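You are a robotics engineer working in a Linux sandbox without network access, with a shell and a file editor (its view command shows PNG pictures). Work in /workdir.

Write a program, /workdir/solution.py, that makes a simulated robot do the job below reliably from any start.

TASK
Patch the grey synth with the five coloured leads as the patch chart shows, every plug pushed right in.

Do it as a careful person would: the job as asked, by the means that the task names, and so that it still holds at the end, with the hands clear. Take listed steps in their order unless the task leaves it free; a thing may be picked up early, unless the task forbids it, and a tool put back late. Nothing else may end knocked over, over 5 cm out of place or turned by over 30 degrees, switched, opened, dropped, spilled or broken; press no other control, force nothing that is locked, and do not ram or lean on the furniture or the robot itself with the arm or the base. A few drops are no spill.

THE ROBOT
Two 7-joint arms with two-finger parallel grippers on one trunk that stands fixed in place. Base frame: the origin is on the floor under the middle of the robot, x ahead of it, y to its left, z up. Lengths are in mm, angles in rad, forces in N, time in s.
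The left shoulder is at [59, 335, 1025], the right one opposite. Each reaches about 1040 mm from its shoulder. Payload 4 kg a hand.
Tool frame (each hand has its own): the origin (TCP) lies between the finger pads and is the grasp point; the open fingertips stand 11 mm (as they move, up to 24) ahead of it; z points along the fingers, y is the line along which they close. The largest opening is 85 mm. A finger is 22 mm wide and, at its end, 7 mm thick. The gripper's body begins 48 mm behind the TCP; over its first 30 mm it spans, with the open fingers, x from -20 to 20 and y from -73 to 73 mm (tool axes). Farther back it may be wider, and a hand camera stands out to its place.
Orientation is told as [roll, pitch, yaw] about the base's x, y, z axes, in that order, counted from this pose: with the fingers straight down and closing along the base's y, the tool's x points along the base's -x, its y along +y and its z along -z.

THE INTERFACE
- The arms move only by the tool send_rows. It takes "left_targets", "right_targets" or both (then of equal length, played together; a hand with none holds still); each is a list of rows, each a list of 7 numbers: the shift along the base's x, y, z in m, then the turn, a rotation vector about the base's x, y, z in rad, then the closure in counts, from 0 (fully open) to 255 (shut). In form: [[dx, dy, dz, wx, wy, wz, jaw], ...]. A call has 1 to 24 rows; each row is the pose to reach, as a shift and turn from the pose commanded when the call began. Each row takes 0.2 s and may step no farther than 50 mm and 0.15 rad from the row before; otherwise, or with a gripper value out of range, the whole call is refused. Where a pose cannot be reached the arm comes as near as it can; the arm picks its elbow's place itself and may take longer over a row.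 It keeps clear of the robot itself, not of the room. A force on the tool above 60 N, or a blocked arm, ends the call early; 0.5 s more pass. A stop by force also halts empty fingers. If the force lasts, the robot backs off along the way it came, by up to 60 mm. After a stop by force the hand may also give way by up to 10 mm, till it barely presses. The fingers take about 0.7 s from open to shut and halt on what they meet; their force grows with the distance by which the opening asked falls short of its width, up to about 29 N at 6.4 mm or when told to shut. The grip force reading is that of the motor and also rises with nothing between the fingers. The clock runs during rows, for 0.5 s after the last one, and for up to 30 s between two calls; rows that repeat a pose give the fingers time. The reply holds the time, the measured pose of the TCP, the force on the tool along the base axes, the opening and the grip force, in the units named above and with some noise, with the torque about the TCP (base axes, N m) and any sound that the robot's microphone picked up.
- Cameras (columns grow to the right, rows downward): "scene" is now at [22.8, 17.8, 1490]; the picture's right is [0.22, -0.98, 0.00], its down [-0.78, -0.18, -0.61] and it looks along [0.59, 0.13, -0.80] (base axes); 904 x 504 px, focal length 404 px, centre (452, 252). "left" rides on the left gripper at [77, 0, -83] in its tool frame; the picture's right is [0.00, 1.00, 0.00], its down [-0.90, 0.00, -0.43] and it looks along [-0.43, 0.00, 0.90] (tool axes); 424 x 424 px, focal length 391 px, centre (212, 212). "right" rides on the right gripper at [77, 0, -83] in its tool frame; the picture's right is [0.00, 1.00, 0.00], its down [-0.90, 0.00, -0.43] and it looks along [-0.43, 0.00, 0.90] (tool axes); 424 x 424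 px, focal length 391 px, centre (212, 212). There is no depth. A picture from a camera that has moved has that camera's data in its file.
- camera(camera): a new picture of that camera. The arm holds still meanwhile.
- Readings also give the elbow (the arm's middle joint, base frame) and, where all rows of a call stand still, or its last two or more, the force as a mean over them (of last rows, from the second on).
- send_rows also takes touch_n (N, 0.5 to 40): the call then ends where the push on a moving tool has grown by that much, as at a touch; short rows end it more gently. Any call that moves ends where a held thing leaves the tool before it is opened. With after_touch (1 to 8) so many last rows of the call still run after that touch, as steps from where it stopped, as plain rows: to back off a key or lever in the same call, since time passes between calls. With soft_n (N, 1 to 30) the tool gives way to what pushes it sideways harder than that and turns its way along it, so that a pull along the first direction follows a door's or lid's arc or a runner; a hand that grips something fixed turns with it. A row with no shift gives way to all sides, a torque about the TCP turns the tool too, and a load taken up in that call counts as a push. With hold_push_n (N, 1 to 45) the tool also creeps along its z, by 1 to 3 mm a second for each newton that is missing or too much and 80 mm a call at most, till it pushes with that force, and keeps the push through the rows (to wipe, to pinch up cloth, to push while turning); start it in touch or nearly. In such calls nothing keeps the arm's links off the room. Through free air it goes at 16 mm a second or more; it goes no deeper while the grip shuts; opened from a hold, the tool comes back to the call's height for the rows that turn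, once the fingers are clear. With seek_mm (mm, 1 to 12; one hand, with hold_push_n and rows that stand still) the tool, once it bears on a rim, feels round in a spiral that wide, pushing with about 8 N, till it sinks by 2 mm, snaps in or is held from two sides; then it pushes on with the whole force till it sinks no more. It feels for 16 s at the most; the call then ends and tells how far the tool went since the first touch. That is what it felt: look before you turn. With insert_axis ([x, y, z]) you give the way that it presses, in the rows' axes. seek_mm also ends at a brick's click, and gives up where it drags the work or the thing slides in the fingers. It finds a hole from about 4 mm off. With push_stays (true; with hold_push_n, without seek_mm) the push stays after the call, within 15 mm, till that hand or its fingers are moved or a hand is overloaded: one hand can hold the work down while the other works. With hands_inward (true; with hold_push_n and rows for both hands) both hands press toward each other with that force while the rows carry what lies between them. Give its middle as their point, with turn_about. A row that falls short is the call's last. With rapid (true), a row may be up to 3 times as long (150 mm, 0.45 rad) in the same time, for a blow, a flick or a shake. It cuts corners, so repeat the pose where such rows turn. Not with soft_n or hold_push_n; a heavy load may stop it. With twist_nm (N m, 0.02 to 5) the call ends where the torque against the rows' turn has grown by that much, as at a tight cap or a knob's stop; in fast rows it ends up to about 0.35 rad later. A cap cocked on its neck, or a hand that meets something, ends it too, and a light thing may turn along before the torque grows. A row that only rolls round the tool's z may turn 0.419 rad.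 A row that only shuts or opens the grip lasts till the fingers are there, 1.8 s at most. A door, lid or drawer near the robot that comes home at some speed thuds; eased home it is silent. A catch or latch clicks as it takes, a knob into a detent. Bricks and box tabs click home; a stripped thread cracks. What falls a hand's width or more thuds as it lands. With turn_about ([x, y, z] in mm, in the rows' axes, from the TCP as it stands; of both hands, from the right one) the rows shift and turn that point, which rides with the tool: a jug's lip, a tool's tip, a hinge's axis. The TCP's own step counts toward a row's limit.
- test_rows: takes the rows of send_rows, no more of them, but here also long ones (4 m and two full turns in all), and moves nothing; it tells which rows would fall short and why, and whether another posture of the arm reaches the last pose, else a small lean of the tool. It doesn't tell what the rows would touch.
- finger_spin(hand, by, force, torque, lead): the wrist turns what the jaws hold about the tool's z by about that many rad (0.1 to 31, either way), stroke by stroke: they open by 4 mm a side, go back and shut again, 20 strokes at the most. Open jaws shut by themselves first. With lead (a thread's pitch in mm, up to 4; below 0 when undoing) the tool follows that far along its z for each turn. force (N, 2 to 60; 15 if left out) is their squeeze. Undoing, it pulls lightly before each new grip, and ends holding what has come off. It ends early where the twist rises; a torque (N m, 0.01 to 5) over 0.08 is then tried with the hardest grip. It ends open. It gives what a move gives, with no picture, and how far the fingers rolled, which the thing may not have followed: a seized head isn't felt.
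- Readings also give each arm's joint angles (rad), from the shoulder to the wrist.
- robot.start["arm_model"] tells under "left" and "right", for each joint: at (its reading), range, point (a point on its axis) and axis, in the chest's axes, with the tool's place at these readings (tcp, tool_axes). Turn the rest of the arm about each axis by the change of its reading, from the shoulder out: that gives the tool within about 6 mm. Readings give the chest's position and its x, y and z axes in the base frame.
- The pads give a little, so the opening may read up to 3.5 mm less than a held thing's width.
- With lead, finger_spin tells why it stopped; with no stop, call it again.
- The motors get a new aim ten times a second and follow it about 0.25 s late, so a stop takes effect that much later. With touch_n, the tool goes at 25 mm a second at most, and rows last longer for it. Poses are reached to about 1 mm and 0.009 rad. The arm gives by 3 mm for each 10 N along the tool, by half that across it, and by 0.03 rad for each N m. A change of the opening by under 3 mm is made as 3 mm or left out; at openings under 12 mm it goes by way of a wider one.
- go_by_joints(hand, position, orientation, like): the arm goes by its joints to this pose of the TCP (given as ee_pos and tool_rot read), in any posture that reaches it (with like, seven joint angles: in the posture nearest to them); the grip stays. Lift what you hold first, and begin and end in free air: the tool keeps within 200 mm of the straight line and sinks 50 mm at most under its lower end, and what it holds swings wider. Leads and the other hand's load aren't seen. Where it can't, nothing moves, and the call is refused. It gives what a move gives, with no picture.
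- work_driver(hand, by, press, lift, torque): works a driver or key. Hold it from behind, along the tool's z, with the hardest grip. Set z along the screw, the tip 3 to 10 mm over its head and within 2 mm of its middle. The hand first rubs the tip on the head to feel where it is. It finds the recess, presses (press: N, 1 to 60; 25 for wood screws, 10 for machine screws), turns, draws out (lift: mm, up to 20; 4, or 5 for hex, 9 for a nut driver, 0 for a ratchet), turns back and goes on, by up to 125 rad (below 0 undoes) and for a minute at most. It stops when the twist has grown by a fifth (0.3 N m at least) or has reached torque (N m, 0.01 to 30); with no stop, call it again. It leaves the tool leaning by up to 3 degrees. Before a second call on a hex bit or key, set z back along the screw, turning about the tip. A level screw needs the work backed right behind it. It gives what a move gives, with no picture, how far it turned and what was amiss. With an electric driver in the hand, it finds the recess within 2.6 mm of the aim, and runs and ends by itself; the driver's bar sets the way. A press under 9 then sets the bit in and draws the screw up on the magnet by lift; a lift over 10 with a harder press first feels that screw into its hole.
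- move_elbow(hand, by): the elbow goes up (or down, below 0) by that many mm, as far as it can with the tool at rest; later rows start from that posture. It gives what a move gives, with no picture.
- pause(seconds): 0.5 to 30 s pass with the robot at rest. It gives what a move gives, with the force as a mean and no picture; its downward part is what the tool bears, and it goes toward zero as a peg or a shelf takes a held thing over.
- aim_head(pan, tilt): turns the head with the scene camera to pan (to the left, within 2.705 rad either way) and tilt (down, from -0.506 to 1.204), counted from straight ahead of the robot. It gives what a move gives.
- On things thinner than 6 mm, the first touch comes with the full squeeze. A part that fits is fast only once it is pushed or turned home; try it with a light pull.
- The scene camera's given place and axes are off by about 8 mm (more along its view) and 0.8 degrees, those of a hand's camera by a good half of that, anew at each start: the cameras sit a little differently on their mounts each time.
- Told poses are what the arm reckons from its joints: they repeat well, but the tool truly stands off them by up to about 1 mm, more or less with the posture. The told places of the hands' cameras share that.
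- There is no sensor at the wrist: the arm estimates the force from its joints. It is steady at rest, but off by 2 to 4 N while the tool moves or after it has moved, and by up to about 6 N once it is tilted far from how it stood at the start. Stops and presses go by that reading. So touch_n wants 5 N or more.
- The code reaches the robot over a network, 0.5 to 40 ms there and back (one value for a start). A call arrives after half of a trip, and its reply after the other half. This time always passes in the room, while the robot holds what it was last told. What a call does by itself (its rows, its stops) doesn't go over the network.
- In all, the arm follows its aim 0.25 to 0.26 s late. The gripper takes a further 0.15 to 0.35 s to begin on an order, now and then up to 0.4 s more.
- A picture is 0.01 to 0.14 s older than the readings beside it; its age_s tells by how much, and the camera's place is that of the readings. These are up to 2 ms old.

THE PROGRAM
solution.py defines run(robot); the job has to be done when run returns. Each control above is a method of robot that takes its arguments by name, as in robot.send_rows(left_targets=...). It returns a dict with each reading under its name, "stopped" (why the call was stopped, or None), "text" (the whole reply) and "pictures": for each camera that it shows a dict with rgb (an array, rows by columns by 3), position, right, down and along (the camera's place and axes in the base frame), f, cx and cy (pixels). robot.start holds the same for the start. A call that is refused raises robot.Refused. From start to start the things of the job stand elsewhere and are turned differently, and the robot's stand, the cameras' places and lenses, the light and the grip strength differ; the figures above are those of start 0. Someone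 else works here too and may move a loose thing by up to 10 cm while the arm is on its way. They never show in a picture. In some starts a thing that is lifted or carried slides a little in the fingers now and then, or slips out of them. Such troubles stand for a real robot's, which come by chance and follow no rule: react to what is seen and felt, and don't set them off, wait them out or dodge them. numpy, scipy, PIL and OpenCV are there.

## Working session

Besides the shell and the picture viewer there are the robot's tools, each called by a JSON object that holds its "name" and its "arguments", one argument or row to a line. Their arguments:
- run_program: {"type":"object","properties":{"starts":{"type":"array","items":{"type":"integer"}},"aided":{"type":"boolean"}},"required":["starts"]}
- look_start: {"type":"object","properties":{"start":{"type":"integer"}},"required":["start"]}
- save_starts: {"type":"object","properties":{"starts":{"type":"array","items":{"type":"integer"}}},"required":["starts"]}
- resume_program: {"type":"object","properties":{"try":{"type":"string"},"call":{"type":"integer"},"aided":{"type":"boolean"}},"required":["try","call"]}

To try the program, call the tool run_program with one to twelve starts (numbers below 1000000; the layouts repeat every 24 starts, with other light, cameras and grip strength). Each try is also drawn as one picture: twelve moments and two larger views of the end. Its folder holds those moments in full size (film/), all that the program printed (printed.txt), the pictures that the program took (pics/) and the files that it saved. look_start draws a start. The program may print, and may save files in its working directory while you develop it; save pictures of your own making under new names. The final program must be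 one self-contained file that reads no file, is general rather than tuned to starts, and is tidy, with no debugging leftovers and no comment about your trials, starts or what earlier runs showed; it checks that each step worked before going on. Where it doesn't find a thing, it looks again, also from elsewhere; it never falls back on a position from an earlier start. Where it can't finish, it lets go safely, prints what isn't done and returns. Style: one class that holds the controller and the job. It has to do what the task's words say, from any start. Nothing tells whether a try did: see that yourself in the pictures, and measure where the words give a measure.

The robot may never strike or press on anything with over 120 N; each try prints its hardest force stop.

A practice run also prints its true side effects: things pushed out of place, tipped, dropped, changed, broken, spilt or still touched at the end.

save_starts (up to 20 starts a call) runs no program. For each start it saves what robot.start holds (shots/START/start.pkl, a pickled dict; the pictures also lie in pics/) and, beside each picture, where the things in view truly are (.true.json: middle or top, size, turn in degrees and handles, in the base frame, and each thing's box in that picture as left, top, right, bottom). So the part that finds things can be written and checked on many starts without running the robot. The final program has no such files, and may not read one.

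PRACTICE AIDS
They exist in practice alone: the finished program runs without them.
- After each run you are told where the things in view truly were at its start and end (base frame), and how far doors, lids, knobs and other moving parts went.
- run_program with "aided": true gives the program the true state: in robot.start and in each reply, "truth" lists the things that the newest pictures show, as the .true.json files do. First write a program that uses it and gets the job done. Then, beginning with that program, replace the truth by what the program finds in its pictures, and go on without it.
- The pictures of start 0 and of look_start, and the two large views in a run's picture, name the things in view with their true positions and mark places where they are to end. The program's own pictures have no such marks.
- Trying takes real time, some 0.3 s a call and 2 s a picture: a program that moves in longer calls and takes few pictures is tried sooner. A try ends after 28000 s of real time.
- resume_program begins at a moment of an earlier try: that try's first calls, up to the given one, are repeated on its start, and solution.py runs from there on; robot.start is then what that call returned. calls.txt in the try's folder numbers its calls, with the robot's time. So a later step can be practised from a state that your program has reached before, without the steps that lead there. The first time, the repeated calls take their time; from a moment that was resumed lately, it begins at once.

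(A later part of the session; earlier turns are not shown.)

```bash
cd /workdir; sed -n 901,1400p final_070.py
```

```text
                if lean is not None and self.reaches(np.r_[place, self.panel[2], lean, grip[0]], tip_in(grip))]

    def ready_plugs(self, colour, grips=GRIPS, beside=COLOURS):
        """The loose plugs of a lead that the hand can take from between the leads named, the freest first.

        A plug that was draped lies on top of the other leads, so that they may pass under its pin.
        """
        front, needed = (0, ROOM - 6) if len(self.empty_jacks(colour)) == 1 else (15, ROOM - 3)
        plugs = [plug for plug in self.loose_plugs(colour) if self.grasp_for(plug.pose, grips) is not None
                 and self.failures(colour, plug.pose) < 2 and self.room_at(plug, beside, front) > needed]
        return sorted(plugs, key=lambda plug: self.failures(colour, plug.pose) - min(self.room_at(plug), 30) / 20
                      + np.abs(self.grasp_for(plug.pose, grips)[3:]) @ [0.05, 0, 0.5])

    def plan(self, colours):
        """Of the loose leads, the one to take now, its first jack and the path that lays down its other plug.

        That begins the order in which plugs are least likely to lie under or beside other leads.
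        """
        def risks(colour, poses, doubt):
            """Poses by leads by (as it lies, once it is patched): the risk that it is in the fingers' way."""
            table = np.reshape([[(risk(self.clearance(pose, lying[other], other == colour), doubt),
                                  risk(self.clearance(pose, loops[other]), doubt + 4)) for other in COLOURS]
                                for pose in poses], (-1, len(COLOURS), 2))
            return table * [1, 0.9]
        lying = {colour: self.mapped_points(colour) for colour in COLOURS}
        loops = {colour: self.loop_shape(colour) for colour in COLOURS}
        taking, laying = {}, {}
        for colour in colours:
            taking[colour] = risks(colour, [plug.pose for plug in self.ready_plugs(colour, beside=[colour])], 2)
            for jack in self.patch[colour]:
                ways = list(self.landings(colour, jack))
                table = risks(colour, [way[0] for way in ways], 7)
                table[:, COLOURS.index(colour)] = 0
                laying[jack] = table, np.array([way[1] for way in ways]), [way[2] for way in ways]

        @cache
        def awkward(jack, filled):
            """The cost of getting at a jack between the filled ones."""
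            return min((0.1 * bool(lean_for(jack, filled)) + tilt / 2 for tilt, _ in self.grips_at(jack, filled)),
                       default=np.inf)

        @cache
        def best(left):
            """The cost of patching the leads that are left, and the first step."""
            if not left:
                return 0, None
            done = [int(colour in colours and colour not in left) for colour in COLOURS]
            filled = frozenset(self.filled).union(*(self.patch[colour] for colour in colours if colour not in left))
            options = []
            for colour in left:
                freeing = taking[colour][:, range(len(COLOURS)), done].max(1).min(initial=1)
                cost = freeing * (0.3 + 0.08 * len(left)) + 0.15 * len(left) * self.setbacks[colour]
                cost += best(tuple(other for other in left if other != colour))[0]
                for one, two in permutations(self.patch[colour]):
                    table, costs, paths = laying[one]
                    costs = costs + table[:, range(len(COLOURS)), done].max(1)
                    if paths and two not in filled:
                        reaching = awkward(one, filled) + awkward(two, filled | {one})
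                        options.append((cost + reaching + costs.min(), (colour, one, paths[costs.argmin()])))
            return cheapest(options)
        cost, step = best(tuple(colours))
        if cost == np.inf:
            raise RuntimeError('the hand cannot get at all the jacks')
        return step

    def plug_behind(self, colour, place):
        """Where the plug lies that a pull at a place on a lead draws first; if none shows, the lead's far end."""
        points = self.mapped_points(colour)
        ends = [plug.pose[:2] for plug in self.loose_plugs(colour)]
        return min(ends, key=lambda end: np.linalg.norm(end - place),
                   default=points[np.linalg.norm(points - place, axis=1).argmax()])

    def outward(self, colour, pose):
        """The direction square to a lead's cord at a pose (x, y, yaw), away from the lead's other leg."""
        along, aside = relative(self.mapped_points(colour), pose)
        return ahead(pose[2] - np.copysign(np.pi / 2, aside[np.hypot(along, aside) < 80].sum()))[:2]

    def thin_pieces(self, colour):
        """The poses (x, y, yaw) at which a lead can be pinched, on its cord or its pins, each with a cost."""
        plugs = np.reshape([plug.pose for plug in self.loose_plugs(colour)], (-1, 3))
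        for piece in self.cord_pieces(colour):
            if (leg := np.linalg.norm((plugs - piece)[:, :2], axis=1).min(initial=200)) > SHORTEST_LEG:
                yield piece, leg / 200
        for plug in plugs:
            yield plug + (PIN_TIP + 2) * ahead(plug[2]), 2.0

    def pinches(self, colour, near=None):
        """For each leg of a lead: the cost and the grasp of the pinch on it where the fingers have most room.

        Inside another lead's loop they are likely to catch on it.
        """
        points, others = self.mapped_points(*COLOURS), self.mapped_points(*set(COLOURS) - {colour})
        legs = {}
        for piece, cost in self.thin_pieces(colour):
            along, aside = relative(points, piece)
            distance = np.hypot(np.maximum(np.abs(along) - 6, 0), aside)
            left, right = (distance[side * aside > 4 + along ** 2 / 60].min(initial=25) for side in (1, -1))
            shift = np.clip((min(left, 19) - min(right, 19)) / 2, -3.5, 3.5)
            if (room := min(left - shift, right + shift)) < 11 or piece[0] < self.edge + 15:
                continue
            along, aside = relative(others, np.r_[piece[:2], self.panel[2]])
            cost += 2 * ((along < 0) & (np.abs(aside) < 4)).any() - room / 12
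            for turn in (0, np.pi):
                grasp = self.grasp_for(piece + shift * ahead(piece[2] + np.pi / 2) + turn * UP, CORD_GRIPS)
                if grasp is not None and (near is None or np.linalg.norm((grasp - near)[:4] * [1, 1, 0, 20]) < 30):
                    option = cost + self.failures(colour, grasp) + grasp[5] + 0.2 * abs(grasp[3]), grasp
                    legs.setdefault(self.outward(colour, piece)[1] > 0, []).append(option)
        return [cheapest(options) for options in legs.values()]

    def tow_from(self, colour, grasp):
        """The cost and the hand's poses of the low tow from a pinch that is likeliest to leave a plug lying free.

        The pinch is drawn back from the plug, then aside. Away from its other leg, that also parts the two plugs.
        """
        points, others = self.mapped_points(*COLOURS), KDTree(self.mapped_points(*set(COLOURS) - {colour}))
        pinch = shifted(grasp, FINGERTIP)[:2]
        leg, outward = self.plug_behind(colour, pinch) - pinch, self.outward(colour, np.r_[pinch, grasp[3]])
        options = []
        for back, on, out in grid((10, 40, 70, 100), range(-150, 61, 30), span(255, 30)):
            corners = pinch + np.array([(0, 0), (-back, 0), (on, out)]) @ [unit(leg), outward]
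            if corners[1, 0] < min(pinch[0] - 25, TOW_LIMIT) or corners[2, 0] < self.edge + 25:
                continue
            lag = unit(unit(leg) - 0.7 * unit(corners[2] - corners[1]))       # the stiff cord trails only a little
            by_the_pin = np.linalg.norm(leg) < SHORTEST_LEG - 5
            plug = np.r_[corners[2] + np.linalg.norm(leg) * lag, heading(-leg if by_the_pin else lag)]
            track = polyline(*corners, step=10)
            fingers_cross, plug_crosses = others.query([track, track + leg])[0] < 8
            cost = self.unfit(colour, plug) + 2 * risk(self.clearance(plug, points) - 10, 10) + fingers_cross.any()
            options.append((cost + np.clip((130 - out) / 150, 0, 1.5) + 0.02 * (1 + plug_crosses).sum(), corners))
        for cost, corners in sorted(options, key=lambda option: option[0]):
            way = [grasp + np.r_[corner - pinch, TOW_HEIGHT, 0, 0, 0] for corner in corners]
            if not any(map(self.collides, polyline(*way, step=40))):
                return cost, way
        return np.inf, None

    def tow_for(self, colour, near=None):
        """The best pinch on a lead, then the hand's poses that tow it; None if there is none."""
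        options = []
        for cost, grasp in self.pinches(colour, near):
            towing, way = self.tow_from(colour, grasp)
            if way:
                options.append((cost / 2 + towing, [grasp, *way]))
        return cheapest(options)[1]

    # ------------------------------------------------------------------ handling a plug

    def look_closely(self, grasp, way, point):
        """Maps the table afresh from over a grasp, with the arm ready to take a point of the tool along a way."""
        station = (*grasp[:2], TABLE + 230, grasp[3], 0.35)
        if not self.reaches(camera_pose(*station)):
            station = (max(grasp[0], 450), np.clip(grasp[1], -130, self.wall - 70), TABLE + 230, 0, 0.2)
        self.draw_map(*self.look_from(station, then=[grasp, *(shifted(pose, -point) for pose in way)]), fresh=0.35)

    def grip(self, grasp, jaw):
        """Comes down on a grasp and shuts the fingers. Gives their opening, or 0 if something is in the way."""
        self.set_jaw(jaw)
        over = grasp + np.r_[20 * UP, 0, 0, 0]
        if not self.travel(np.r_[over[:2], self.pose()[2], over[3:]], over, step=20, rest=2):
            return 0
        self.settle(over)
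        arrived = self.travel(grasp, step=6, rest=2)
        shortfall = self.pose()[2] - grasp[2]
        on_a_cord = shortfall > np.median(self.shortfalls) + 1.7
        self.shortfalls.append(shortfall)
        if not arrived or on_a_cord and jaw == FOR_PLUG:
            return 0
        if jaw == FOR_CORD and not on_a_cord:
            self.nudge(-1.5 * UP)     # a cord is so thin that the fingertips have to touch the table
        self.set_jaw(SHUT)
        return self.set_jaw(SHUT)

    def let_go(self):
        """Opens the fingers a little and leaves the way they point, till the hand is high over everything."""
        if self.jaw == SHUT:
            self.set_jaw(FOR_PLUG)
            self.set_jaw(FOR_PLUG)
        for _ in range(3):
            here = self.pose()
            away = here + np.r_[-self.tool()[1][:, 2] * np.clip(TABLE + 135 - here[2], 0, 110), 0, 0, 0]
            if self.travel(away, raised(away * [1, 1, 1, 1, 0, 1], CRUISE_HEIGHT), step=25):
                return

    def carry(self, *stops, point=TCP):
        """Like travel, but slowly and minding the force, lest something that has caught shift the synth."""
        for index, stop in enumerate(stops, 1):
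            self.travel(stop, point=point, step=15, rest=2 * (index == len(stops)), touch_n=SNAG_FORCE)
            slipped = self.state['left_grip_width'] < 1
            if slipped or self.state['stopped'] or np.linalg.norm((self.pose(point) - stop)[:3]) > 6:
                print('A lead has slipped from the fingers.' if slipped else 'The hand was held up on its way.')
                return False
        return True

    def lifting(self, low):
        """The poses by which a lead is lifted till it hangs free; the plug's tail dips, so that cords slide off it."""
        u, d, _ = self.local(low[:3])
        top = self.at([u, np.clip(d, 100, 130), HANG_HEIGHT])
        top[:2] = max(top[0], 450), np.clip(top[1], -80, self.wall - 70)
        spare = max(self.wrist_bend(shifted(low, -tip_in(GRIPS[0]))) - LEAST_BEND, 0)
        dipped = np.r_[low[:5], min(max(low[5], HANG_TILT), low[5] + spare)]
        return [dipped if self.reaches(dipped, tip_in(GRIPS[0])) else low, np.r_[top, 0, 0, HANG_TILT]]

    def in_front(self, jack):
        """The pose of a plug's tip from which the hand looks at a jack."""
        return self.facing(JACKS[jack, 0], 55, CARRY_HEIGHT + 10, 0.42)

    def way_to(self, jack, start, landing):
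        """The poses of a plug's tip from the table to the front of a jack.

        With a landing path the whole lead is lifted, and draped over the others so that its second plug lies free.
        """
        low = raised(start, CARRY_HEIGHT)
        return [*(self.lifting(low) + landing if landing else [low]), self.in_front(jack)]

    def deliver(self, colour, hold, jack, landing, start):
        """Carries a plug to its jack and pushes it home; if that fails, lays it down at the start of its way."""
        if landing:
            self.drapes.append((colour, landing[0]))
        way, trail = self.way_to(jack, self.pose(hold.tip), landing), []
        while way and self.carry(way[0], point=hold.tip):
            trail.append((self.pose(), *self.posture()))
            del way[0]
        if not way and self.insert(hold, jack):
            self.filled[jack] = colour
            self.checked &= len(self.filled) < 2 * len(COLOURS)
        elif self.state['left_grip_width'] > PLUG_RADIUS:
            self.put_back(start, hold.tip, trail)

    def put_back(self, start, tip, trail):
        """Lowers the plug in the hand to a pose of its tip on the table.

        Until the arm can go straight there, it goes back along the trail of poses and postures by which it came.
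        """
        while True:
            here = self.pose(tip)
            over = [raised(pose, max(here[2] - TABLE, CARRY_HEIGHT)) for pose in (here, start)]
            way = over * bool(np.linalg.norm(here[:2] - start[:2]) > 15) + [start + np.r_[20 * UP, 0, 0, 0]]
            if not trail or self.ease(self.posture(), tool_frames([here, *way], tip))[0] > 10:
                break
            self.swing(*trail.pop())
        self.travel(*way, point=tip, step=15)
        self.carry(start + np.r_[4 * UP, 0, 0, 0], point=tip)

    def lean_at(self, jack):
        return lean_for(jack, frozenset(self.filled))

    def jack_axes(self, jack):
        """The directions into a jack, and to the right and up as the hand leans there."""
        return hand_axes(self.panel[2], self.lean_at(jack), 0) * [1, 1, -1]

    def jack_pose(self, jack, tilt, *offset):
        """The hand's pose, told for the pin's tip, at an offset along a jack's axes."""
        place = self.at(JACKS[jack]) + np.median(self.offsets, 0) + self.jack_axes(jack) @ offset
        return np.r_[place, self.panel[2], self.lean_at(jack), tilt]

    def pushing(self, jack, tilt):
        """The poses, told for the pin's tip, between which the hand rocks a plug home."""
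        return [self.jack_pose(jack, tilt + rock, PIN_LENGTH, 0, 0) for rock in (-ROCK, ROCK)]

    def depth(self, tip, jack):
        """How far the tip of the pin is past a jack's mouth."""
        return (self.pose(tip)[:3] - self.at(JACKS[jack])) @ ahead(self.panel[2])

    def rock(self, tip):
        """Rocks the pushing hand about the pin, which frees one that binds in its jack."""
        place, axes = self.tool()
        swings = ROCK * np.sin(np.arange(1, 9) * np.pi / 4)
        turns = np.r_[np.outer(swings, axes[:, 1]), np.outer(0.57 * swings, axes[:, 2]), np.zeros((1, 3))]
        frames = [(place, turn @ axes) for turn in Rotation.from_rotvec(turns).as_matrix()]
        self.send(np.c_[0 * turns, turns * self.safe(self.foresee(self.posture(), frames))],
                  turn_about=(axes @ tip - 8 * ahead(self.panel[2])).tolist())

    def push_home(self, tip, jack, pushed, unloaded, snapped=False):
        """Pushes and rocks a plug on from the depth commanded so far, and eases off. Tells whether it snapped in.

        The snap comes a little before the end, so the push lasts till the plug goes no deeper.
        """
        forward, _, up = self.jack_axes(jack).T
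        way, depth = forward + 0.08 * up, self.depth(tip, jack)
        for target in np.repeat((12, 16, 19.5, 22, 25, 28), 2):
            if target == pushed:
                self.rock(tip)
            else:
                self.nudge((target - pushed) * way)
            pushed, before, depth = target, depth, self.depth(tip, jack)
            snapped |= self.heard('snap') and depth > PIN_LENGTH - 6
            if self.state['stopped']:
                return snapped
            home = snapped and pushed > depth + 4 and depth < before + 0.5
            jammed = depth < pushed / 2 - 1.5 or (unloaded - self.force()) @ forward > PUSH_FORCE
            if home or jammed or depth > PIN_LENGTH + 3:
                break
        self.nudge((depth + 1 - pushed) * way, step=4)
        return snapped

    def feel_for(self, hold, jack):
        """Probes till the pin enters a jack. Gives the force before that and the pin's offset; None if it doesn't."""
        forward, _, up = self.jack_axes(jack).T
        for right, high in PROBES:
            aim = self.jack_pose(jack, hold.tilt, -4, right, high)
            self.travel(aim, point=hold.tip, step=3, rest=2)
            if self.state['left_grip_width'] < PLUG_RADIUS or not self.settle(aim, hold.tip):
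                return None
            unloaded = self.force()
            self.nudge(11 * forward)
            if (depth := self.depth(hold.tip, jack)) > 3:
                return unloaded, self.pose(hold.tip)[:3] - self.at(JACKS[jack]) - depth * forward + SAG * up
            self.nudge(-11 * forward, step=4)
        return None

    def insert(self, hold, jack):
        """From in front of a jack, pushes the plug home; else ends there again.

        If the pin jams in the mouth, the hand sweeps any cord down from the jack and tilts for a dip of the plug.
        """
        forward, _, up = self.jack_axes(jack).T
        level, dips, sweep = hold.tilt, list(DIPS), [(-12, 0, 0)]
        while dips:
            hold.tilt = level + dips.pop(0)
            self.checked = self.follow_panel(self.look())
            over = self.jack_pose(jack, hold.tilt, -14, 0, CARRY_HEIGHT + 5 - JACKS[jack, 2])
            if not self.checked:
                return False
            self.shift_elbow(tool_frames([self.pose(hold.tip), over, *self.pushing(jack, hold.tilt)], hold.tip))
            entered = (self.carry(over, *(self.jack_pose(jack, hold.tilt, *offset) for offset in sweep), point=hold.tip)
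                       and self.feel_for(hold, jack))
            if entered:
                unloaded, offset = entered
                if self.push_home(hold.tip, jack, 7, unloaded):
                    self.offsets.append(offset)
                    return True
                shift = offset - np.median(self.offsets, 0)
                hold.tip, sweep = hold.tip - shift @ self.tool()[1], [(-6, 0, 15), (-6, 0, -14), (-6, 0, 0)]
                dips.sort(key=lambda dip: abs(dip - shift @ up / PIN_LENGTH))
            self.nudge(-max(self.depth(hold.tip, jack) + 14, 0) * forward, step=4)
            if not (self.travel(over, self.in_front(jack), point=hold.tip, step=12, rest=3) and entered):
                break
        self.checked = False
        return False

    def grip_at_jack(self, jack, out=0.0, then=()):
        """Grips a plug that stands in a jack, that far out. Gives its tip and tilt in the hand; None if it has none."""
        grip = next(iter(self.grips_at(jack, self.filled)), None)
        if grip is None:
            return None
        over, on = (self.jack_pose(jack, grip[0], PIN_LENGTH - out, 0, height) for height in (50, 0))
        high = over + np.r_[90 * UP, 0, 0, 0]
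        hold, self.jaw = SimpleNamespace(tip=tip_in(grip), tilt=grip[0]), FOR_PLUG
        if not (self.fly(*(shifted(pose, -hold.tip) for pose in (high, *self.pushing(jack, hold.tilt), *then)))
                and self.travel(over, point=hold.tip, step=25) and self.carry(on, point=hold.tip)):
            return None
        hold.unloaded = self.force()
        self.set_jaw(SHUT)
        return hold if abs(self.set_jaw(SHUT) - 2 * PLUG_RADIUS) < 2 else None

    def press_in(self, jack, out):
        """Pushes home a plug that stands that far out of its jack; one that is nearly in won't snap again."""
        self.presses[jack] += 1
        if hold := self.grip_at_jack(jack, out):
            self.push_home(hold.tip, jack, PIN_LENGTH - out, hold.unloaded, snapped=out < 5)
        self.let_go()

    def unplug(self, hold, jack):
        """Draws the plug in the hand out of its jack and clear of the others. Tells whether it came."""
        forward, popped, self.checked = ahead(self.panel[2]), self.popped, False
        for _ in range(8):
            self.nudge(-3 * forward)
            if (self.force() - hold.unloaded) @ forward > PUSH_FORCE:
                self.nudge((PIN_LENGTH - self.depth(hold.tip, jack) + 7) * forward)
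                return False
        self.popped = popped
        del self.filled[jack]
        return True

    def drape_again(self, colour):
        """Takes a lead's first plug out and back by another way, as the fingers can't get at its second one."""
        _, jack, landing = self.plan([colour])
        hold = self.grip_at_jack(jack, then=self.way_to(jack, self.in_front(jack), landing))
        if hold and self.unplug(hold, jack):
            self.carry(self.jack_pose(jack, hold.tilt, -18, 0, CARRY_HEIGHT - JACKS[jack, 2]), point=hold.tip)
            self.deliver(colour, hold, jack, landing, self.facing(JACKS[jack, 0], 180, PLUG_RADIUS, hold.tilt))
        self.let_go()

    def lay_out(self, colour):
        """Tows a lead whose plugs the fingers can't get at to where they can. Tells whether it did.

        If it catches, the hand goes back before it lets go, so that no loop stays tight round the fingers.
        """
        self.setbacks[colour] += 1
        if not (rough := self.tow_for(colour)):
            return False
        self.attempts.append((colour, rough[0]))
        self.look_closely(rough[0], rough[1:], TCP)
        way = self.tow_for(colour, near=rough[0])
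        if pinched := bool(way) and abs(self.grip(way[0], FOR_CORD) - 2 * CORD_RADIUS) < 2:
            if not self.carry(*way[1:]):
                self.travel(way[1], step=15, rest=2, touch_n=SNAG_FORCE)
        self.let_go()
        return pinched

    # ------------------------------------------------------------------ the job

    def check_panel(self):
        """Sees where the synth is and which plugs are in, and presses any that stands out."""
        places = np.array([-110, 0, 125])
        for _ in range(2):
            views = self.look_from(*[self.panel_station(u, self.panel[2]) for u in places])
            if self.follow_panel(*views):
                break
            self.find_panel()
        empty = {jack for view in views for jack in self.sight_jacks(view)}
        self.filled = {jack: colour for jack, colour in self.filled.items() if jack not in empty}
        outs = {jack: self.stands_out(views[np.abs(places - JACKS[jack, 0]).argmin()], jack) for jack in self.filled}
        self.proud = [jack for jack, out in outs.items() if out > (3 if self.presses[jack] else 1.5)]
        self.checked, self.popped = True, False
        for jack in self.proud:
            if self.presses[jack] < 2:
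                self.press_in(jack, outs[jack])
                self.checked = False

    def place(self, plug, jack, landing):
        """Takes a plug to its jack, if a close look bears out that the fingers have room for it."""
        grips = self.grips_at(jack, self.filled)
        grasp = self.grasp_for(plug.pose, grips)
        hold = held(plug.pose, grasp)
        way = self.way_to(jack, shifted(grasp, hold.tip), landing)
        self.look_closely(grasp, way + self.pushing(jack, hold.tilt), hold.tip)
        found = [other for other in self.ready_plugs(plug.colour, grips)
                 if np.linalg.norm((other.pose - plug.pose)[:2]) < 35 and np.cos((other.pose - plug.pose)[2]) > 0.8]
        self.attempts.append((plug.colour, plug.pose))
        if found:
            closer = self.grasp_for(found[0].pose, grips)
            closer[3] = nearest_turn(closer[3], grasp[3])
            if abs(self.grip(closer, FOR_PLUG) - 2 * PLUG_RADIUS) < 2:
                hold = held(found[0].pose, self.pose())
                self.deliver(plug.colour, hold, jack, landing, self.pose(hold.tip))
            self.let_go()

    def next_step(self):
        """The lead to deal with next, its jack and, if both its plugs are loose, the path that lays down the other."""
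        for colour in COLOURS:
            if len(empty := self.empty_jacks(colour)) == 1:
                return colour, *empty, None
        return self.plan([colour for colour in COLOURS if self.empty_jacks(colour)])

    def advance(self, searched):
        """Does what the map calls for. Tells whether that may have moved a lead."""
        colour, jack, landing = self.next_step()
        if plugs := self.ready_plugs(colour, self.grips_at(jack, self.filled)):
            self.place(plugs[0], jack, landing)
            return True
        if not (searched or self.loose_plugs(colour)):
            return False
        if landing:
            return self.lay_out(colour)
        self.drape_again(colour)
        return True

    def patch_all(self):
        """Returns once all the plugs are in and have been looked over."""
        self.clear_the_stage()
        self.patch = self.find_patch(self.find_panel())
        searches = 0
        for _ in range(ROUNDS):
            if self.popped or not self.checked:
                self.check_panel()
            elif len(self.filled) == 2 * len(COLOURS):
                return
            elif not self.survey(searches % len(SURVEYS)):
                self.checked, searches = False, searches + 1
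            else:
                searches = 0 if self.advance(searched=searches > 0) else searches + 1
        raise RuntimeError('too many attempts failed')

    def run(self):
        try:
            self.patch_all()
        except (RuntimeError, self.robot.Refused) as trouble:
            print(f'Stopped: {trouble}.')
        for colour in COLOURS:
            if sum(plug == colour and jack not in self.proud for jack, plug in self.filled.items()) < 2:
                print(f'Not done: the {colour} lead has a plug that is not right in.')
        self.let_go()
        self.fly(PARKED)


def run(robot):
    Patcher(robot).run()
```

{"name": "run_program", "arguments": {
  "starts": [816000,816001,816002,816003,816004,816005,816006,816007,816008,816009,816010,816011],
  "aided": false
}}

```text
start 816000: the program ran to its end; ended at 901 s after 421 calls; force stops 0; side effects: none; picture: runs/070_start816000/film.png
truly, at the start (base frame, mm): green patch lead middle [605.0, 401.0, 733.0]; green plug middle [698.0, 408.0, 736.0], turned -99.0 degrees; green plug middle [692.0, 366.0, 736.0], turned -99.0 degrees; red patch lead middle [557.0, 261.0, 733.0]; red plug middle [629.0, 322.0, 736.0], turned -63.0 degrees; red plug middle [648.0, 284.0, 736.0], turned -63.0 degrees; white patch lead middle [522.0, 154.0, 733.0]; white plug middle [616.0, 149.0, 736.0], turned -105.0 degrees; white plug middle [605.0, 108.0, 736.0], turned -105.0 degrees; yellow patch lead middle [470.0, 30.0, 733.0]; yellow plug middle [562.0, 51.0, 736.0], turned -90.0 degrees; yellow plug middle [562.0, 9.0, 736.0], turned -90.0 degrees; blue patch lead middle [518.0, -38.0, 733.0]; blue plug middle [609.0, -63.0, 736.0], turned -119.0 degrees; blue plug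 middle [588.0, -99.0, 736.0], turned -119.0 degrees; model head middle [511.0, -256.0, 740.0], turned -60.0 degrees
truly, at the end (base frame, mm): green patch lead middle [580.0, 25.0, 784.0]; green plug middle [668.0, 6.0, 802.0], turned 93.0 degrees; green plug middle [665.0, 63.0, 767.0], turned -87.0 degrees; red patch lead middle [577.0, 149.0, 789.0]; red plug middle [663.0, 101.0, 767.0], turned -87.0 degrees; red plug middle [659.0, 196.0, 802.0], turned 93.0 degrees; white patch lead middle [584.0, -48.0, 774.0]; white plug middle [670.0, -51.0, 767.0], turned -87.0 degrees; white plug middle [670.0, -32.0, 802.0], turned 93.0 degrees; yellow patch lead middle [578.0, 111.0, 781.0]; yellow plug middle [666.0, 44.0, 802.0], turned -87.0 degrees; yellow plug middle [660.0, 176.0, 767.0], turned 93.0 degrees; blue patch lead middle [577.0, 47.0, 771.0]; blue plug middle [667.0, 25.0, 767.0], turned 93.0 degrees; blue plug middle [664.0, 82.0, 802.0], turned -87.0 degrees; model hip block middle [515.0, -360.0, 742.0], turned -78.0 degrees

start 816001: the program ran to its end; ended at 924 s after 423 calls; force stops 0; side effects: none; picture: runs/070_start816001/film.png
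truly, at the start (base frame, mm): green patch lead middle [603.0, 371.0, 733.0]; green plug middle [693.0, 398.0, 736.0], turned -85.0 degrees; green plug middle [696.0, 357.0, 736.0], turned -85.0 degrees; red patch lead middle [508.0, 251.0, 733.0]; red plug middle [602.0, 258.0, 736.0], turned -99.0 degrees; red plug middle [595.0, 217.0, 736.0], turned -99.0 degrees; white patch lead middle [515.0, 157.0, 733.0]; white plug middle [605.0, 129.0, 736.0], turned -120.0 degrees; white plug middle [584.0, 93.0, 736.0], turned -120.0 degrees; yellow patch lead middle [488.0, 26.0, 733.0]; yellow plug middle [579.0, 51.0, 736.0], turned -87.0 degrees; yellow plug middle [581.0, 9.0, 736.0], turned -87.0 degrees; blue patch lead middle [483.0, -102.0, 733.0]; blue plug middle [576.0, -87.0, 736.0], turned -94.0 degrees; blue plug middle [573.0, -129.0, 736.0], turned -94.0 degrees; patch synth middle [727.0, 92.0, 780.0], turned -99.0 degrees
truly, at the end (base frame, mm): green patch lead middle [574.0, 73.0, 784.0]; green plug middle [656.0, 37.0, 802.0], turned 81.0 degrees; green plug middle [665.0, 93.0, 767.0], turned -99.0 degrees; red patch lead middle [597.0, 197.0, 788.0]; red plug middle [672.0, 130.0, 767.0], turned -99.0 degrees; red plug middle [687.0, 224.0, 802.0], turned 81.0 degrees; white patch lead middle [563.0, 2.0, 775.0]; white plug middle [647.0, -20.0, 767.0], turned -99.0 degrees; white plug middle [650.0, -1.0, 802.0], turned 81.0 degrees; yellow patch lead middle [590.0, 148.0, 785.0]; yellow plug middle [662.0, 74.0, 802.0], turned 81.0 degrees; yellow plug middle [684.0, 205.0, 767.0], turned -99.0 degrees; blue patch lead middle [576.0, 96.0, 771.0]; blue plug middle [659.0, 55.0, 767.0], turned 81.0 degrees; blue plug middle [668.0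, 112.0, 802.0], turned -99.0 degrees; model hip block middle [515.0, -360.0, 742.0], turned -78.0 degrees

start 816002: the program ran to its end; ended at 898 s after 423 calls; force stops 0; side effects: none; picture: runs/070_start816002/film.png
truly, at the start (base frame, mm): green patch lead middle [613.0, 293.0, 733.0]; green plug middle [703.0, 319.0, 736.0], turned -86.0 degrees; green plug middle [706.0, 277.0, 736.0], turned -86.0 degrees; red patch lead middle [463.0, 219.0, 733.0]; red plug middle [557.0, 223.0, 736.0], turned -101.0 degrees; red plug middle [549.0, 181.0, 736.0], turned -101.0 degrees; white patch lead middle [490.0, 142.0, 733.0]; white plug middle [583.0, 137.0, 736.0], turned -106.0 degrees; white plug middle [572.0, 96.0, 736.0], turned -106.0 degrees; yellow patch lead middle [488.0, 61.0, 733.0]; yellow plug middle [581.0, 46.0, 736.0], turned -112.0 degrees; yellow plug middle [565.0, 7.0, 736.0], turned -112.0 degrees; blue patch lead middle [504.0, -106.0, 733.0]; blue plug middle [590.0, -68.0, 736.0], turned -79.0 degrees; blue plug middle [598.0, -109.0, 736.0], turned -79.0 degrees; model head middle [511.0, -256.0, 740.0], turned -60.0 degrees
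truly, at the end (base frame, mm): green patch lead middle [608.0, -3.0, 761.0]; green plug middle [683.0, 49.0, 767.0], turned -76.0 degrees; green plug middle [697.0, -7.0, 802.0], turned -76.0 degrees; red patch lead middle [577.0, 107.0, 782.0]; red plug middle [650.0, 178.0, 802.0], turned -76.0 degrees; red plug middle [674.0, 85.0, 767.0], turned -76.0 degrees; white patch lead middle [627.0, -78.0, 774.0]; white plug middle [711.0, -62.0, 767.0], turned -76.0 degrees; white plug middle [706.0, -44.0, 802.0], turned 104.0 degrees; yellow patch lead middle [590.0, 69.0, 780.0]; yellow plug middle [688.0, 30.0, 802.0], turned 104.0 degrees; yellow plug middle [655.0, 159.0, 767.0], turned -76.0 degrees; blue patch lead middle [601.0, 18.0, 766.0]; blue plug middle [692.0, 12.0, 767.0], turned 105.0 degrees; blue plug middle [678.0, 67.0, 802.0], turned -76.0 degrees; model hip block middle [515.0, -360.0, 742.0], turned -78.0 degrees

start 816003: the program ran to its end; ended at 950 s after 439 calls; force stops 0; side effects: none; picture: runs/070_start816003/film.png
truly, at the start (base frame, mm): green patch lead middle [431.0, 274.0, 733.0]; green plug middle [506.0, 327.0, 736.0], turned -65.0 degrees; green plug middle [524.0, 294.0, 736.0], turned -69.0 degrees; red patch lead middle [457.0, 208.0, 733.0]; red plug middle [548.0, 228.0, 736.0], turned -87.0 degrees; red plug middle [548.0, 186.0, 736.0], turned -93.0 degrees; white patch lead middle [460.0, 137.0, 733.0]; white plug middle [552.0, 156.0, 736.0], turned -91.0 degrees; white plug middle [551.0, 114.0, 736.0], turned -91.0 degrees; yellow patch lead middle [434.0, 46.0, 733.0]; yellow plug middle [525.0, 71.0, 736.0], turned -88.0 degrees; yellow plug middle [527.0, 29.0, 736.0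], turned -88.0 degrees; blue patch lead middle [436.0, -50.0, 733.0]; blue plug middle [524.0, -17.0, 736.0], turned -83.0 degrees; blue plug middle [530.0, -59.0, 736.0], turned -83.0 degrees; patch synth middle [670.0, 100.0, 780.0], turned -99.0 degrees
truly, at the end (base frame, mm): green patch lead middle [517.0, 81.0, 784.0]; green plug middle [599.0, 44.0, 802.0], turned 81.0 degrees; green plug middle [608.0, 100.0, 767.0], turned -99.0 degrees; red patch lead middle [536.0, 198.0, 766.0]; red plug middle [628.0, 232.0, 802.0], turned -99.0 degrees; red plug middle [613.0, 138.0, 767.0], turned -99.0 degrees; white patch lead middle [506.0, 5.0, 774.0]; white plug middle [590.0, -12.0, 767.0], turned -99.0 degrees; white plug middle [593.0, 6.0, 802.0], turned 81.0 degrees; yellow patch lead middle [532.0, 156.0, 766.0]; yellow plug middle [625.0, 213.0, 767.0], turned -99.0 degrees; yellow plug middle [605.0, 82.0, 802.0], turned -99.0 degrees; blue patch lead middle [523.0, 112.0, 761.0]; blue plug middle [611.0, 119.0, 802.0], turned -99.0 degrees; blue plug middle [602.0, 63.0, 767.0], turned -99.0 degrees; model hip block middle [465.0, -360.0, 742.0], turned -78.0 degrees

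start 816004: the program ran to its end; ended at 985 s after 456 calls; force stops 0; side effects: none; picture: runs/070_start816004/film.png
truly, at the start (base frame, mm): green patch lead middle [448.0, 282.0, 733.0]; green plug middle [538.0, 311.0, 736.0], turned -85.0 degrees; green plug middle [541.0, 269.0, 736.0], turned -85.0 degrees; red patch lead middle [410.0, 223.0, 733.0]; red plug middle [504.0, 231.0, 736.0], turned -98.0 degrees; red plug middle [498.0, 190.0, 736.0], turned -98.0 degrees; white patch lead middle [412.0, 153.0, 733.0]; white plug middle [505.0, 150.0, 736.0], turned -104.0 degrees; white plug middle [495.0, 110.0, 736.0], turned -104.0 degrees; yellow patch lead middle [571.0, -113.0, 733.0]; yellow plug middle [653.0, -67.0, 736.0], turned -74.0 degrees; yellow plug middle [665.0, -108.0, 736.0], turned -74.0 degrees; blue patch lead middle [454.0, -96.0, 733.0]; blue plug middle [545.0, -72.0, 736.0], turned -89.0 degrees; blue plug middle [546.0, -114.0, 736.0], turned -89.0 degrees; model head middle [461.0, -255.0, 740.0], turned -60.0 degrees
truly, at the end (base frame, mm): green patch lead middle [572.0, 98.0, 765.0]; green plug middle [661.0, 122.0, 767.0], turned -94.0 degrees; green plug middle [657.0, 65.0, 802.0], turned -94.0 degrees; red patch lead middle [584.0, 218.0, 789.0]; red plug middle [663.0, 160.0, 767.0], turned -94.0 degrees; red plug middle [670.0, 254.0, 802.0], turned 86.0 degrees; white patch lead middle [568.0, 30.0, 764.0]; white plug middle [655.0, 27.0, 802.0], turned -94.0 degrees; white plug middle [653.0, 8.0, 767.0], turned -94.0 degrees; yellow patch lead middle [580.0, 179.0, 779.0]; yellow plug middle [660.0, 103.0, 802.0], turned -94.0 degrees; yellow plug middle [669.0, 235.0,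 767.0], turned 86.0 degrees; blue patch lead middle [574.0, 125.0, 765.0]; blue plug middle [662.0, 141.0, 802.0], turned -94.0 degrees; blue plug middle [658.0, 84.0, 767.0], turned -94.0 degrees; model hip block middle [465.0, -360.0, 742.0], turned -78.0 degrees

start 816005: the program ran to its end; ended at 939 s after 422 calls; force stops 0; side effects: none; picture: runs/070_start816005/film.png
truly, at the start (base frame, mm): green patch lead middle [474.0, 345.0, 733.0]; green plug middle [567.0, 352.0, 736.0], turned -98.0 degrees; green plug middle [561.0, 311.0, 736.0], turned -98.0 degrees; red patch lead middle [533.0, 205.0, 733.0]; red plug middle [624.0, 228.0, 736.0], turned -86.0 degrees; red plug middle [626.0, 191.0, 736.0], turned -90.0 degrees; white patch lead middle [515.0, 143.0, 733.0]; white plug middle [608.0, 129.0, 736.0], turned -108.0 degrees; white plug middle [593.0, 92.0, 736.0], turned -112.0 degrees; yellow patch lead middle [501.0, 26.0, 733.0]; yellow plug middle [594.0, 40.0, 736.0], turned -94.0 degrees; yellow plug middle [591.0, -2.0, 736.0], turned -94.0 degrees; blue patch lead middle [583.0, -127.0, 733.0]; blue plug middle [672.0, -96.0, 736.0], turned -84.0 degrees; blue plug middle [676.0, -138.0, 736.0], turned -84.0 degrees; model head middle [511.0, -256.0, 740.0], turned -60.0 degrees
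truly, at the end (base frame, mm): green patch lead middle [613.0, 117.0, 765.0]; green plug middle [705.0, 136.0, 767.0], turned -100.0 degrees; green plug middle [695.0, 79.0, 802.0], turned -100.0 degrees; red patch lead middle [636.0, 234.0, 764.0]; red plug middle [728.0, 267.0, 802.0], turned -100.0 degrees; red plug middle [712.0, 173.0, 767.0], turned -100.0 degrees; white patch lead middle [603.0, 46.0, 765.0]; white plug middle [686.0, 23.0, 767.0], turned -100.0 degrees; white plug middle [689.0, 42.0, 802.0], turned -100.0 degrees; yellow patch lead middle [632.0, 188.0, 764.0]; yellow plug middle [725.0, 248.0, 767.0], turned -100.0 degrees; yellow plug middle [702.0, 117.0, 802.0], turned -100.0 degrees; blue patch lead middle [625.0, 154.0, 772.0]; blue plug middle [699.0, 98.0, 767.0], turned -100.0 degrees; blue plug middle [708.0, 154.0, 802.0], turned 80.0 degrees; model hip block middle [515.0, -360.0, 742.0], turned -78.0 degrees

start 816006: the program ran to its end; ended at 993 s after 467 calls; force stops 0; side effects: none; picture: runs/070_start816006/film.png
truly, at the start (base frame, mm): green patch lead middle [517.0, 470.0, 733.0]; green plug middle [605.0, 439.0, 736.0], turned -122.0 degrees; green plug middle [583.0, 403.0, 736.0], turned -122.0 degrees; red patch lead middle [460.0, 318.0, 733.0]; red plug middle [553.0, 306.0, 736.0], turned -111.0 degrees; red plug middle [538.0, 267.0, 736.0], turned -111.0 degrees; white patch lead middle [462.0, 134.0, 733.0]; white plug middle [545.0, 176.0, 736.0], turned -76.0 degrees; white plug middle [556.0, 136.0, 736.0], turned -76.0 degrees; yellow patch lead middle [440.0, 49.0, 733.0]; yellow plug middle [527.0, 86.0, 736.0], turned -79.0 degrees; yellow plug middle [534.0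, 45.0, 736.0], turned -79.0 degrees; blue patch lead middle [556.0, -84.0, 733.0]; blue plug middle [649.0, -70.0, 736.0], turned -95.0 degrees; blue plug middle [645.0, -112.0, 736.0], turned -95.0 degrees; model head middle [461.0, -205.0, 740.0], turned -60.0 degrees
truly, at the end (base frame, mm): green patch lead middle [516.0, 95.0, 763.0]; green plug middle [604.0, 119.0, 767.0], turned -94.0 degrees; green plug middle [600.0, 62.0, 802.0], turned -94.0 degrees; red patch lead middle [524.0, 212.0, 768.0]; red plug middle [614.0, 252.0, 802.0], turned -94.0 degrees; red plug middle [607.0, 157.0, 767.0], turned -94.0 degrees; white patch lead middle [511.0, 18.0, 775.0]; white plug middle [596.0, 6.0, 767.0], turned -94.0 degrees; white plug middle [598.0, 25.0, 802.0], turned 86.0 degrees; yellow patch lead middle [524.0, 172.0, 768.0]; yellow plug middle [612.0, 233.0, 767.0], turned -94.0 degrees; yellow plug middle [603.0, 100.0, 802.0], turned -94.0 degrees; blue patch lead middle [518.0, 114.0, 764.0]; blue plug middle [602.0, 81.0, 767.0], turned 86.0 degrees; blue plug middle [606.0, 138.0, 802.0], turned -94.0 degrees; model hip block middle [465.0, -310.0, 742.0], turned -78.0 degrees

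start 816007: the program ran to its end; ended at 984 s after 462 calls; force stops 0; side effects: none; picture: runs/070_start816007/film.png
truly, at the start (base frame, mm): green patch lead middle [603.0, 352.0, 733.0]; green plug middle [690.0, 387.0, 736.0], turned -81.0 degrees; green plug middle [697.0, 345.0, 736.0], turned -81.0 degrees; red patch lead middle [501.0, 248.0, 733.0]; red plug middle [595.0, 249.0, 736.0], turned -103.0 degrees; red plug middle [586.0, 208.0, 736.0], turned -102.0 degrees; white patch lead middle [502.0, 133.0, 733.0]; white plug middle [595.0, 126.0, 736.0], turned -107.0 degrees; white plug middle [583.0, 86.0, 736.0], turned -107.0 degrees; yellow patch lead middle [454.0, 39.0, 733.0]; yellow plug middle [548.0, 43.0, 736.0], turned -100.0 degrees; yellow plug middle [541.0, 2.0, 736.0], turned -100.0 degrees; blue patch lead middle [595.0, -146.0, 733.0]; blue plug middle [666.0, -85.0, 736.0], turned -62.0 degrees; blue plug middle [685.0, -122.0, 736.0], turned -62.0 degrees; model head middle [511.0, -256.0, 740.0], turned -60.0 degrees
truly, at the end (base frame, mm): green patch lead middle [560.0, 96.0, 764.0]; green plug middle [647.0, 124.0, 767.0], turned -91.0 degrees; green plug middle [646.0, 67.0, 802.0], turned -91.0 degrees; red patch lead middle [564.0, 218.0, 785.0]; red plug middle [648.0, 162.0, 767.0], turned -91.0 degrees; red plug middle [650.0, 257.0, 802.0], turned 89.0 degrees; white patch lead middle [559.0, 27.0, 764.0]; white plug middle [645.0, 29.0, 802.0], turned -91.0 degrees; white plug middle [645.0, 10.0, 767.0], turned -91.0 degrees; yellow patch lead middle [564.0, 168.0, 784.0]; yellow plug middle [647.0, 105.0, 802.0], turned 89.0 degrees; yellow plug middle [649.0, 238.0, 767.0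], turned -91.0 degrees; blue patch lead middle [560.0, 123.0, 764.0]; blue plug middle [648.0, 143.0, 802.0], turned -91.0 degrees; blue plug middle [647.0, 86.0, 767.0], turned -91.0 degrees; model hip block middle [515.0, -360.0, 742.0], turned -78.0 degrees

start 816008: the program ran to its end; ended at 965 s after 442 calls; force stops 0; side effects: none; picture: runs/070_start816008/film.png
truly, at the start (base frame, mm): green patch lead middle [596.0, 414.0, 733.0]; green plug middle [687.0, 392.0, 736.0], turned -116.0 degrees; green plug middle [668.0, 354.0, 736.0], turned -116.0 degrees; red patch lead middle [494.0, 269.0, 733.0]; red plug middle [585.0, 295.0, 736.0], turned -87.0 degrees; red plug middle [585.0, 253.0, 736.0], turned -84.0 degrees; white patch lead middle [461.0, 182.0, 733.0]; white plug middle [551.0, 188.0, 736.0], turned -95.0 degrees; white plug middle [553.0, 174.0, 736.0], turned -87.0 degrees; yellow patch lead middle [509.0, 97.0, 736.0]; yellow plug middle [593.0, 111.0, 737.0], turned 108.0 degrees; yellow plug middle [602.0, 85.0, 736.0], turned 77.0 degrees; blue patch lead middle [517.0, 23.0, 733.0]; blue plug middle [616.0, 3.0, 736.0], turned -110.0 degrees; blue plug middle [586.0, -27.0, 736.0], turned -106.0 degrees; model head middle [511.0, -206.0, 740.0], turned -60.0 degrees
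truly, at the end (base frame, mm): green patch lead middle [596.0, 135.0, 764.0]; green plug middle [687.0, 145.0, 767.0], turned -103.0 degrees; green plug middle [674.0, 90.0, 802.0], turned -103.0 degrees; red patch lead middle [626.0, 253.0, 789.0]; red plug middle [717.0, 275.0, 802.0], turned 77.0 degrees; white patch lead middle [581.0, 68.0, 765.0]; white plug middle [666.0, 53.0, 802.0], turned -103.0 degrees; white plug middle [662.0, 34.0, 767.0], turned -103.0 degrees; yellow patch lead middle [615.0, 209.0, 775.0]; yellow plug middle [683.0, 127.0, 802.0], turned 77.0 degrees; yellow plug middle [713.0, 256.0, 767.0], turned 77.0 degrees; blue patch lead middle [600.0, 154.0, 767.0]; blue plug middle [679.0, 108.0, 767.0], turned 77.0 degrees; blue plug middle [692.0, 164.0, 802.0], turned -103.0 degrees; model hip block middle [515.0, -310.0, 742.0], turned -78.0 degrees; model head middle [511.0, -206.0, 740.0], turned -60.0 degrees

start 816009: the program ran to its end; ended at 928 s after 432 calls; force stops 0; side effects: none; picture: runs/070_start816009/film.png
truly, at the start (base frame, mm): green patch lead middle [464.0, 277.0, 733.0]; green plug middle [545.0, 324.0, 736.0], turned -73.0 degrees; green plug middle [557.0, 284.0, 736.0], turned -73.0 degrees; red patch lead middle [458.0, 194.0, 734.0]; red plug middle [541.0, 240.0, 736.0], turned -74.0 degrees; red plug middle [551.0, 200.0, 736.0], turned -75.0 degrees; white patch lead middle [472.0, 137.0, 734.0]; white plug middle [566.0, 131.0, 736.0], turned -102.0 degrees; white plug middle [553.0, 92.0, 736.0], turned -104.0 degrees; yellow patch lead middle [475.0, 40.0, 733.0]; yellow plug middle [569.0, 41.0, 736.0], turned -102.0 degrees; yellow plug middle [560.0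, 0.0, 736.0], turned -102.0 degrees; blue patch lead middle [474.0, -95.0, 733.0]; blue plug middle [567.0, -81.0, 736.0], turned -95.0 degrees; blue plug middle [563.0, -123.0, 736.0], turned -95.0 degrees; model head middle [511.0, -256.0, 740.0], turned -60.0 degrees
truly, at the end (base frame, mm): green patch lead middle [577.0, 71.0, 766.0]; green plug middle [668.0, 85.0, 767.0], turned -100.0 degrees; green plug middle [658.0, 29.0, 802.0], turned -100.0 degrees; red patch lead middle [603.0, 188.0, 784.0]; red plug middle [675.0, 122.0, 767.0], turned -101.0 degrees; red plug middle [692.0, 215.0, 802.0], turned 80.0 degrees; white patch lead middle [564.0, -3.0, 773.0]; white plug middle [648.0, -27.0, 767.0], turned -100.0 degrees; white plug middle [651.0, -9.0, 802.0], turned 80.0 degrees; yellow patch lead middle [594.0, 141.0, 784.0]; yellow plug middle [665.0, 66.0, 802.0], turned 79.0 degrees; yellow plug middle [689.0, 197.0, 767.0], turned -100.0 degrees; blue patch lead middle [580.0, 91.0, 769.0]; blue plug middle [661.0, 47.0, 767.0], turned 79.0 degrees; blue plug middle [672.0, 103.0, 802.0], turned -100.0 degrees; model hip block middle [515.0, -360.0, 742.0], turned -78.0 degrees

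start 816010: the program ran to its end; ended at 894 s after 422 calls; force stops 0; side effects: none; picture: runs/070_start816010/film.png
truly, at the start (base frame, mm): green patch lead middle [577.0, 432.0, 733.0]; green plug middle [644.0, 498.0, 736.0], turned -58.0 degrees; green plug middle [666.0, 462.0, 736.0], turned -58.0 degrees; red patch lead middle [422.0, 302.0, 733.0]; red plug middle [512.0, 329.0, 736.0], turned -86.0 degrees; red plug middle [515.0, 287.0, 736.0], turned -86.0 degrees; white patch lead middle [452.0, 242.0, 733.0]; white plug middle [546.0, 247.0, 736.0], turned -99.0 degrees; white plug middle [539.0, 206.0, 736.0], turned -99.0 degrees; yellow patch lead middle [426.0, 108.0, 733.0]; yellow plug middle [512.0, 145.0, 736.0], turned -80.0 degrees; yellow plug middle [520.0, 104.0, 736.0], turned -80.0 degrees; blue patch lead middle [557.0, -6.0, 733.0]; blue plug middle [651.0, -13.0, 736.0], turned -108.0 degrees; blue plug middle [638.0, -53.0, 736.0], turned -108.0 degrees; model head middle [461.0, -156.0, 740.0], turned -60.0 degrees
truly, at the end (base frame, mm): green patch lead middle [582.0, 107.0, 765.0]; green plug middle [654.0, 165.0, 767.0], turned -70.0 degrees; green plug middle [673.0, 111.0, 802.0], turned -70.0 degrees; red patch lead middle [543.0, 213.0, 781.0]; red plug middle [610.0, 290.0, 802.0], turned -70.0 degrees; red plug middle [641.0, 201.0, 767.0], turned -70.0 degrees; white patch lead middle [606.0, 43.0, 764.0]; white plug middle [686.0, 76.0, 802.0], turned -71.0 degrees; white plug middle [692.0, 58.0, 767.0], turned -70.0 degrees; yellow patch lead middle [560.0, 177.0, 778.0]; yellow plug middle [660.0, 147.0, 802.0], turned 109.0 degrees; yellow plug middle [616.0, 273.0,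 767.0], turned -70.0 degrees; blue patch lead middle [575.0, 127.0, 766.0]; blue plug middle [667.0, 129.0, 767.0], turned 109.0 degrees; blue plug middle [648.0, 183.0, 802.0], turned -70.0 degrees; model hip block middle [465.0, -260.0, 742.0], turned -78.0 degrees

start 816011: the program ran to its end; ended at 910 s after 432 calls; force stops 0; side effects: none; picture: runs/070_start816011/film.png
truly, at the start (base frame, mm): green patch lead middle [415.0, 434.0, 733.0]; green plug middle [508.0, 421.0, 736.0], turned -110.0 degrees; green plug middle [493.0, 382.0, 736.0], turned -110.0 degrees; red patch lead middle [567.0, 458.0, 733.0]; red plug middle [661.0, 448.0, 736.0], turned -109.0 degrees; red plug middle [647.0, 408.0, 736.0], turned -109.0 degrees; white patch lead middle [430.0, 222.0, 733.0]; white plug middle [521.0, 245.0, 736.0], turned -89.0 degrees; white plug middle [522.0, 203.0, 736.0], turned -89.0 degrees; yellow patch lead middle [405.0, 116.0, 733.0]; yellow plug middle [497.0, 139.0, 736.0], turned -89.0 degrees; yellow plug middle [498.0, 97.0, 736.0], turned -89.0 degrees; blue patch lead middle [466.0, -39.0, 733.0]; blue plug middle [544.0, 14.0, 736.0], turned -69.0 degrees; blue plug middle [559.0, -25.0, 736.0], turned -69.0 degrees; model head middle [461.0, -156.0, 740.0], turned -60.0 degrees
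truly, at the end (base frame, mm): green patch lead middle [520.0, 158.0, 765.0]; green plug middle [611.0, 179.0, 767.0], turned -99.0 degrees; green plug middle [602.0, 122.0, 802.0], turned -99.0 degrees; red patch lead middle [542.0, 281.0, 789.0]; red plug middle [617.0, 216.0, 767.0], turned -99.0 degrees; red plug middle [631.0, 310.0, 802.0], turned 81.0 degrees; white patch lead middle [510.0, 94.0, 765.0]; white plug middle [597.0, 85.0, 802.0], turned -99.0 degrees; white plug middle [594.0, 66.0, 767.0], turned -98.0 degrees; yellow patch lead middle [535.0, 242.0, 780.0]; yellow plug middle [608.0, 160.0, 802.0], turned -99.0 degrees; yellow plug middle [628.0, 291.0, 767.0], turned 82.0 degrees; blue patch lead middle [525.0, 186.0, 784.0]; blue plug middle [605.0, 141.0, 767.0], turned -99.0 degrees; blue plug middle [614.0, 198.0, 802.0], turned 81.0 degrees; model hip block middle [465.0, -260.0, 742.0], turned -78.0 degrees
```

```bash
cd /workdir; for d in runs/070_start*; do echo "== $d: $(wc -c < $d/printed.txt) bytes printed"; cat $d/printed.txt; cmp $d/solution.py final_070.py; done; head -5 runs/070_start816008/calls.txt; grep -ciE "thud|leant|stopp|slip" runs/070_start*/calls.txt; ls runs/070_start816008/pics | tail -6; ls runs/070_start816008; cmp solution.py final_070.py && echo same
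```

```text
== runs/070_start816000: 0 bytes printed
== runs/070_start816001: 0 bytes printed
== runs/070_start816002: 0 bytes printed
== runs/070_start816003: 0 bytes printed
== runs/070_start816004: 0 bytes printed
== runs/070_start816005: 0 bytes printed
== runs/070_start816006: 0 bytes printed
== runs/070_start816007: 0 bytes printed
== runs/070_start816008: 0 bytes printed
== runs/070_start816009: 0 bytes printed
== runs/070_start816010: 0 bytes printed
== runs/070_start816011: 0 bytes printed
1 4.0 s send_rows
2 6.6 s go_by_joints
3 14.4 s go_by_joints
4 18.3 s go_by_joints
5 19.9 s send_rows
runs/070_start816000/calls.txt:0
runs/070_start816001/calls.txt:0
runs/070_start816002/calls.txt:0
runs/070_start816003/calls.txt:0
runs/070_start816004/calls.txt:0
runs/070_start816005/calls.txt:0
runs/070_start816006/calls.txt:0
runs/070_start816007/calls.txt:0
runs/070_start816008/calls.txt:0
runs/070_start816009/calls.txt:0
runs/070_start816010/calls.txt:0
runs/070_start816011/calls.txt:0
484_left.json
484_left.png
487_left.json
487_left.png
491_left.json
491_left.png
calls.txt
film
film.png
pics
printed.txt
solution.py
same
```

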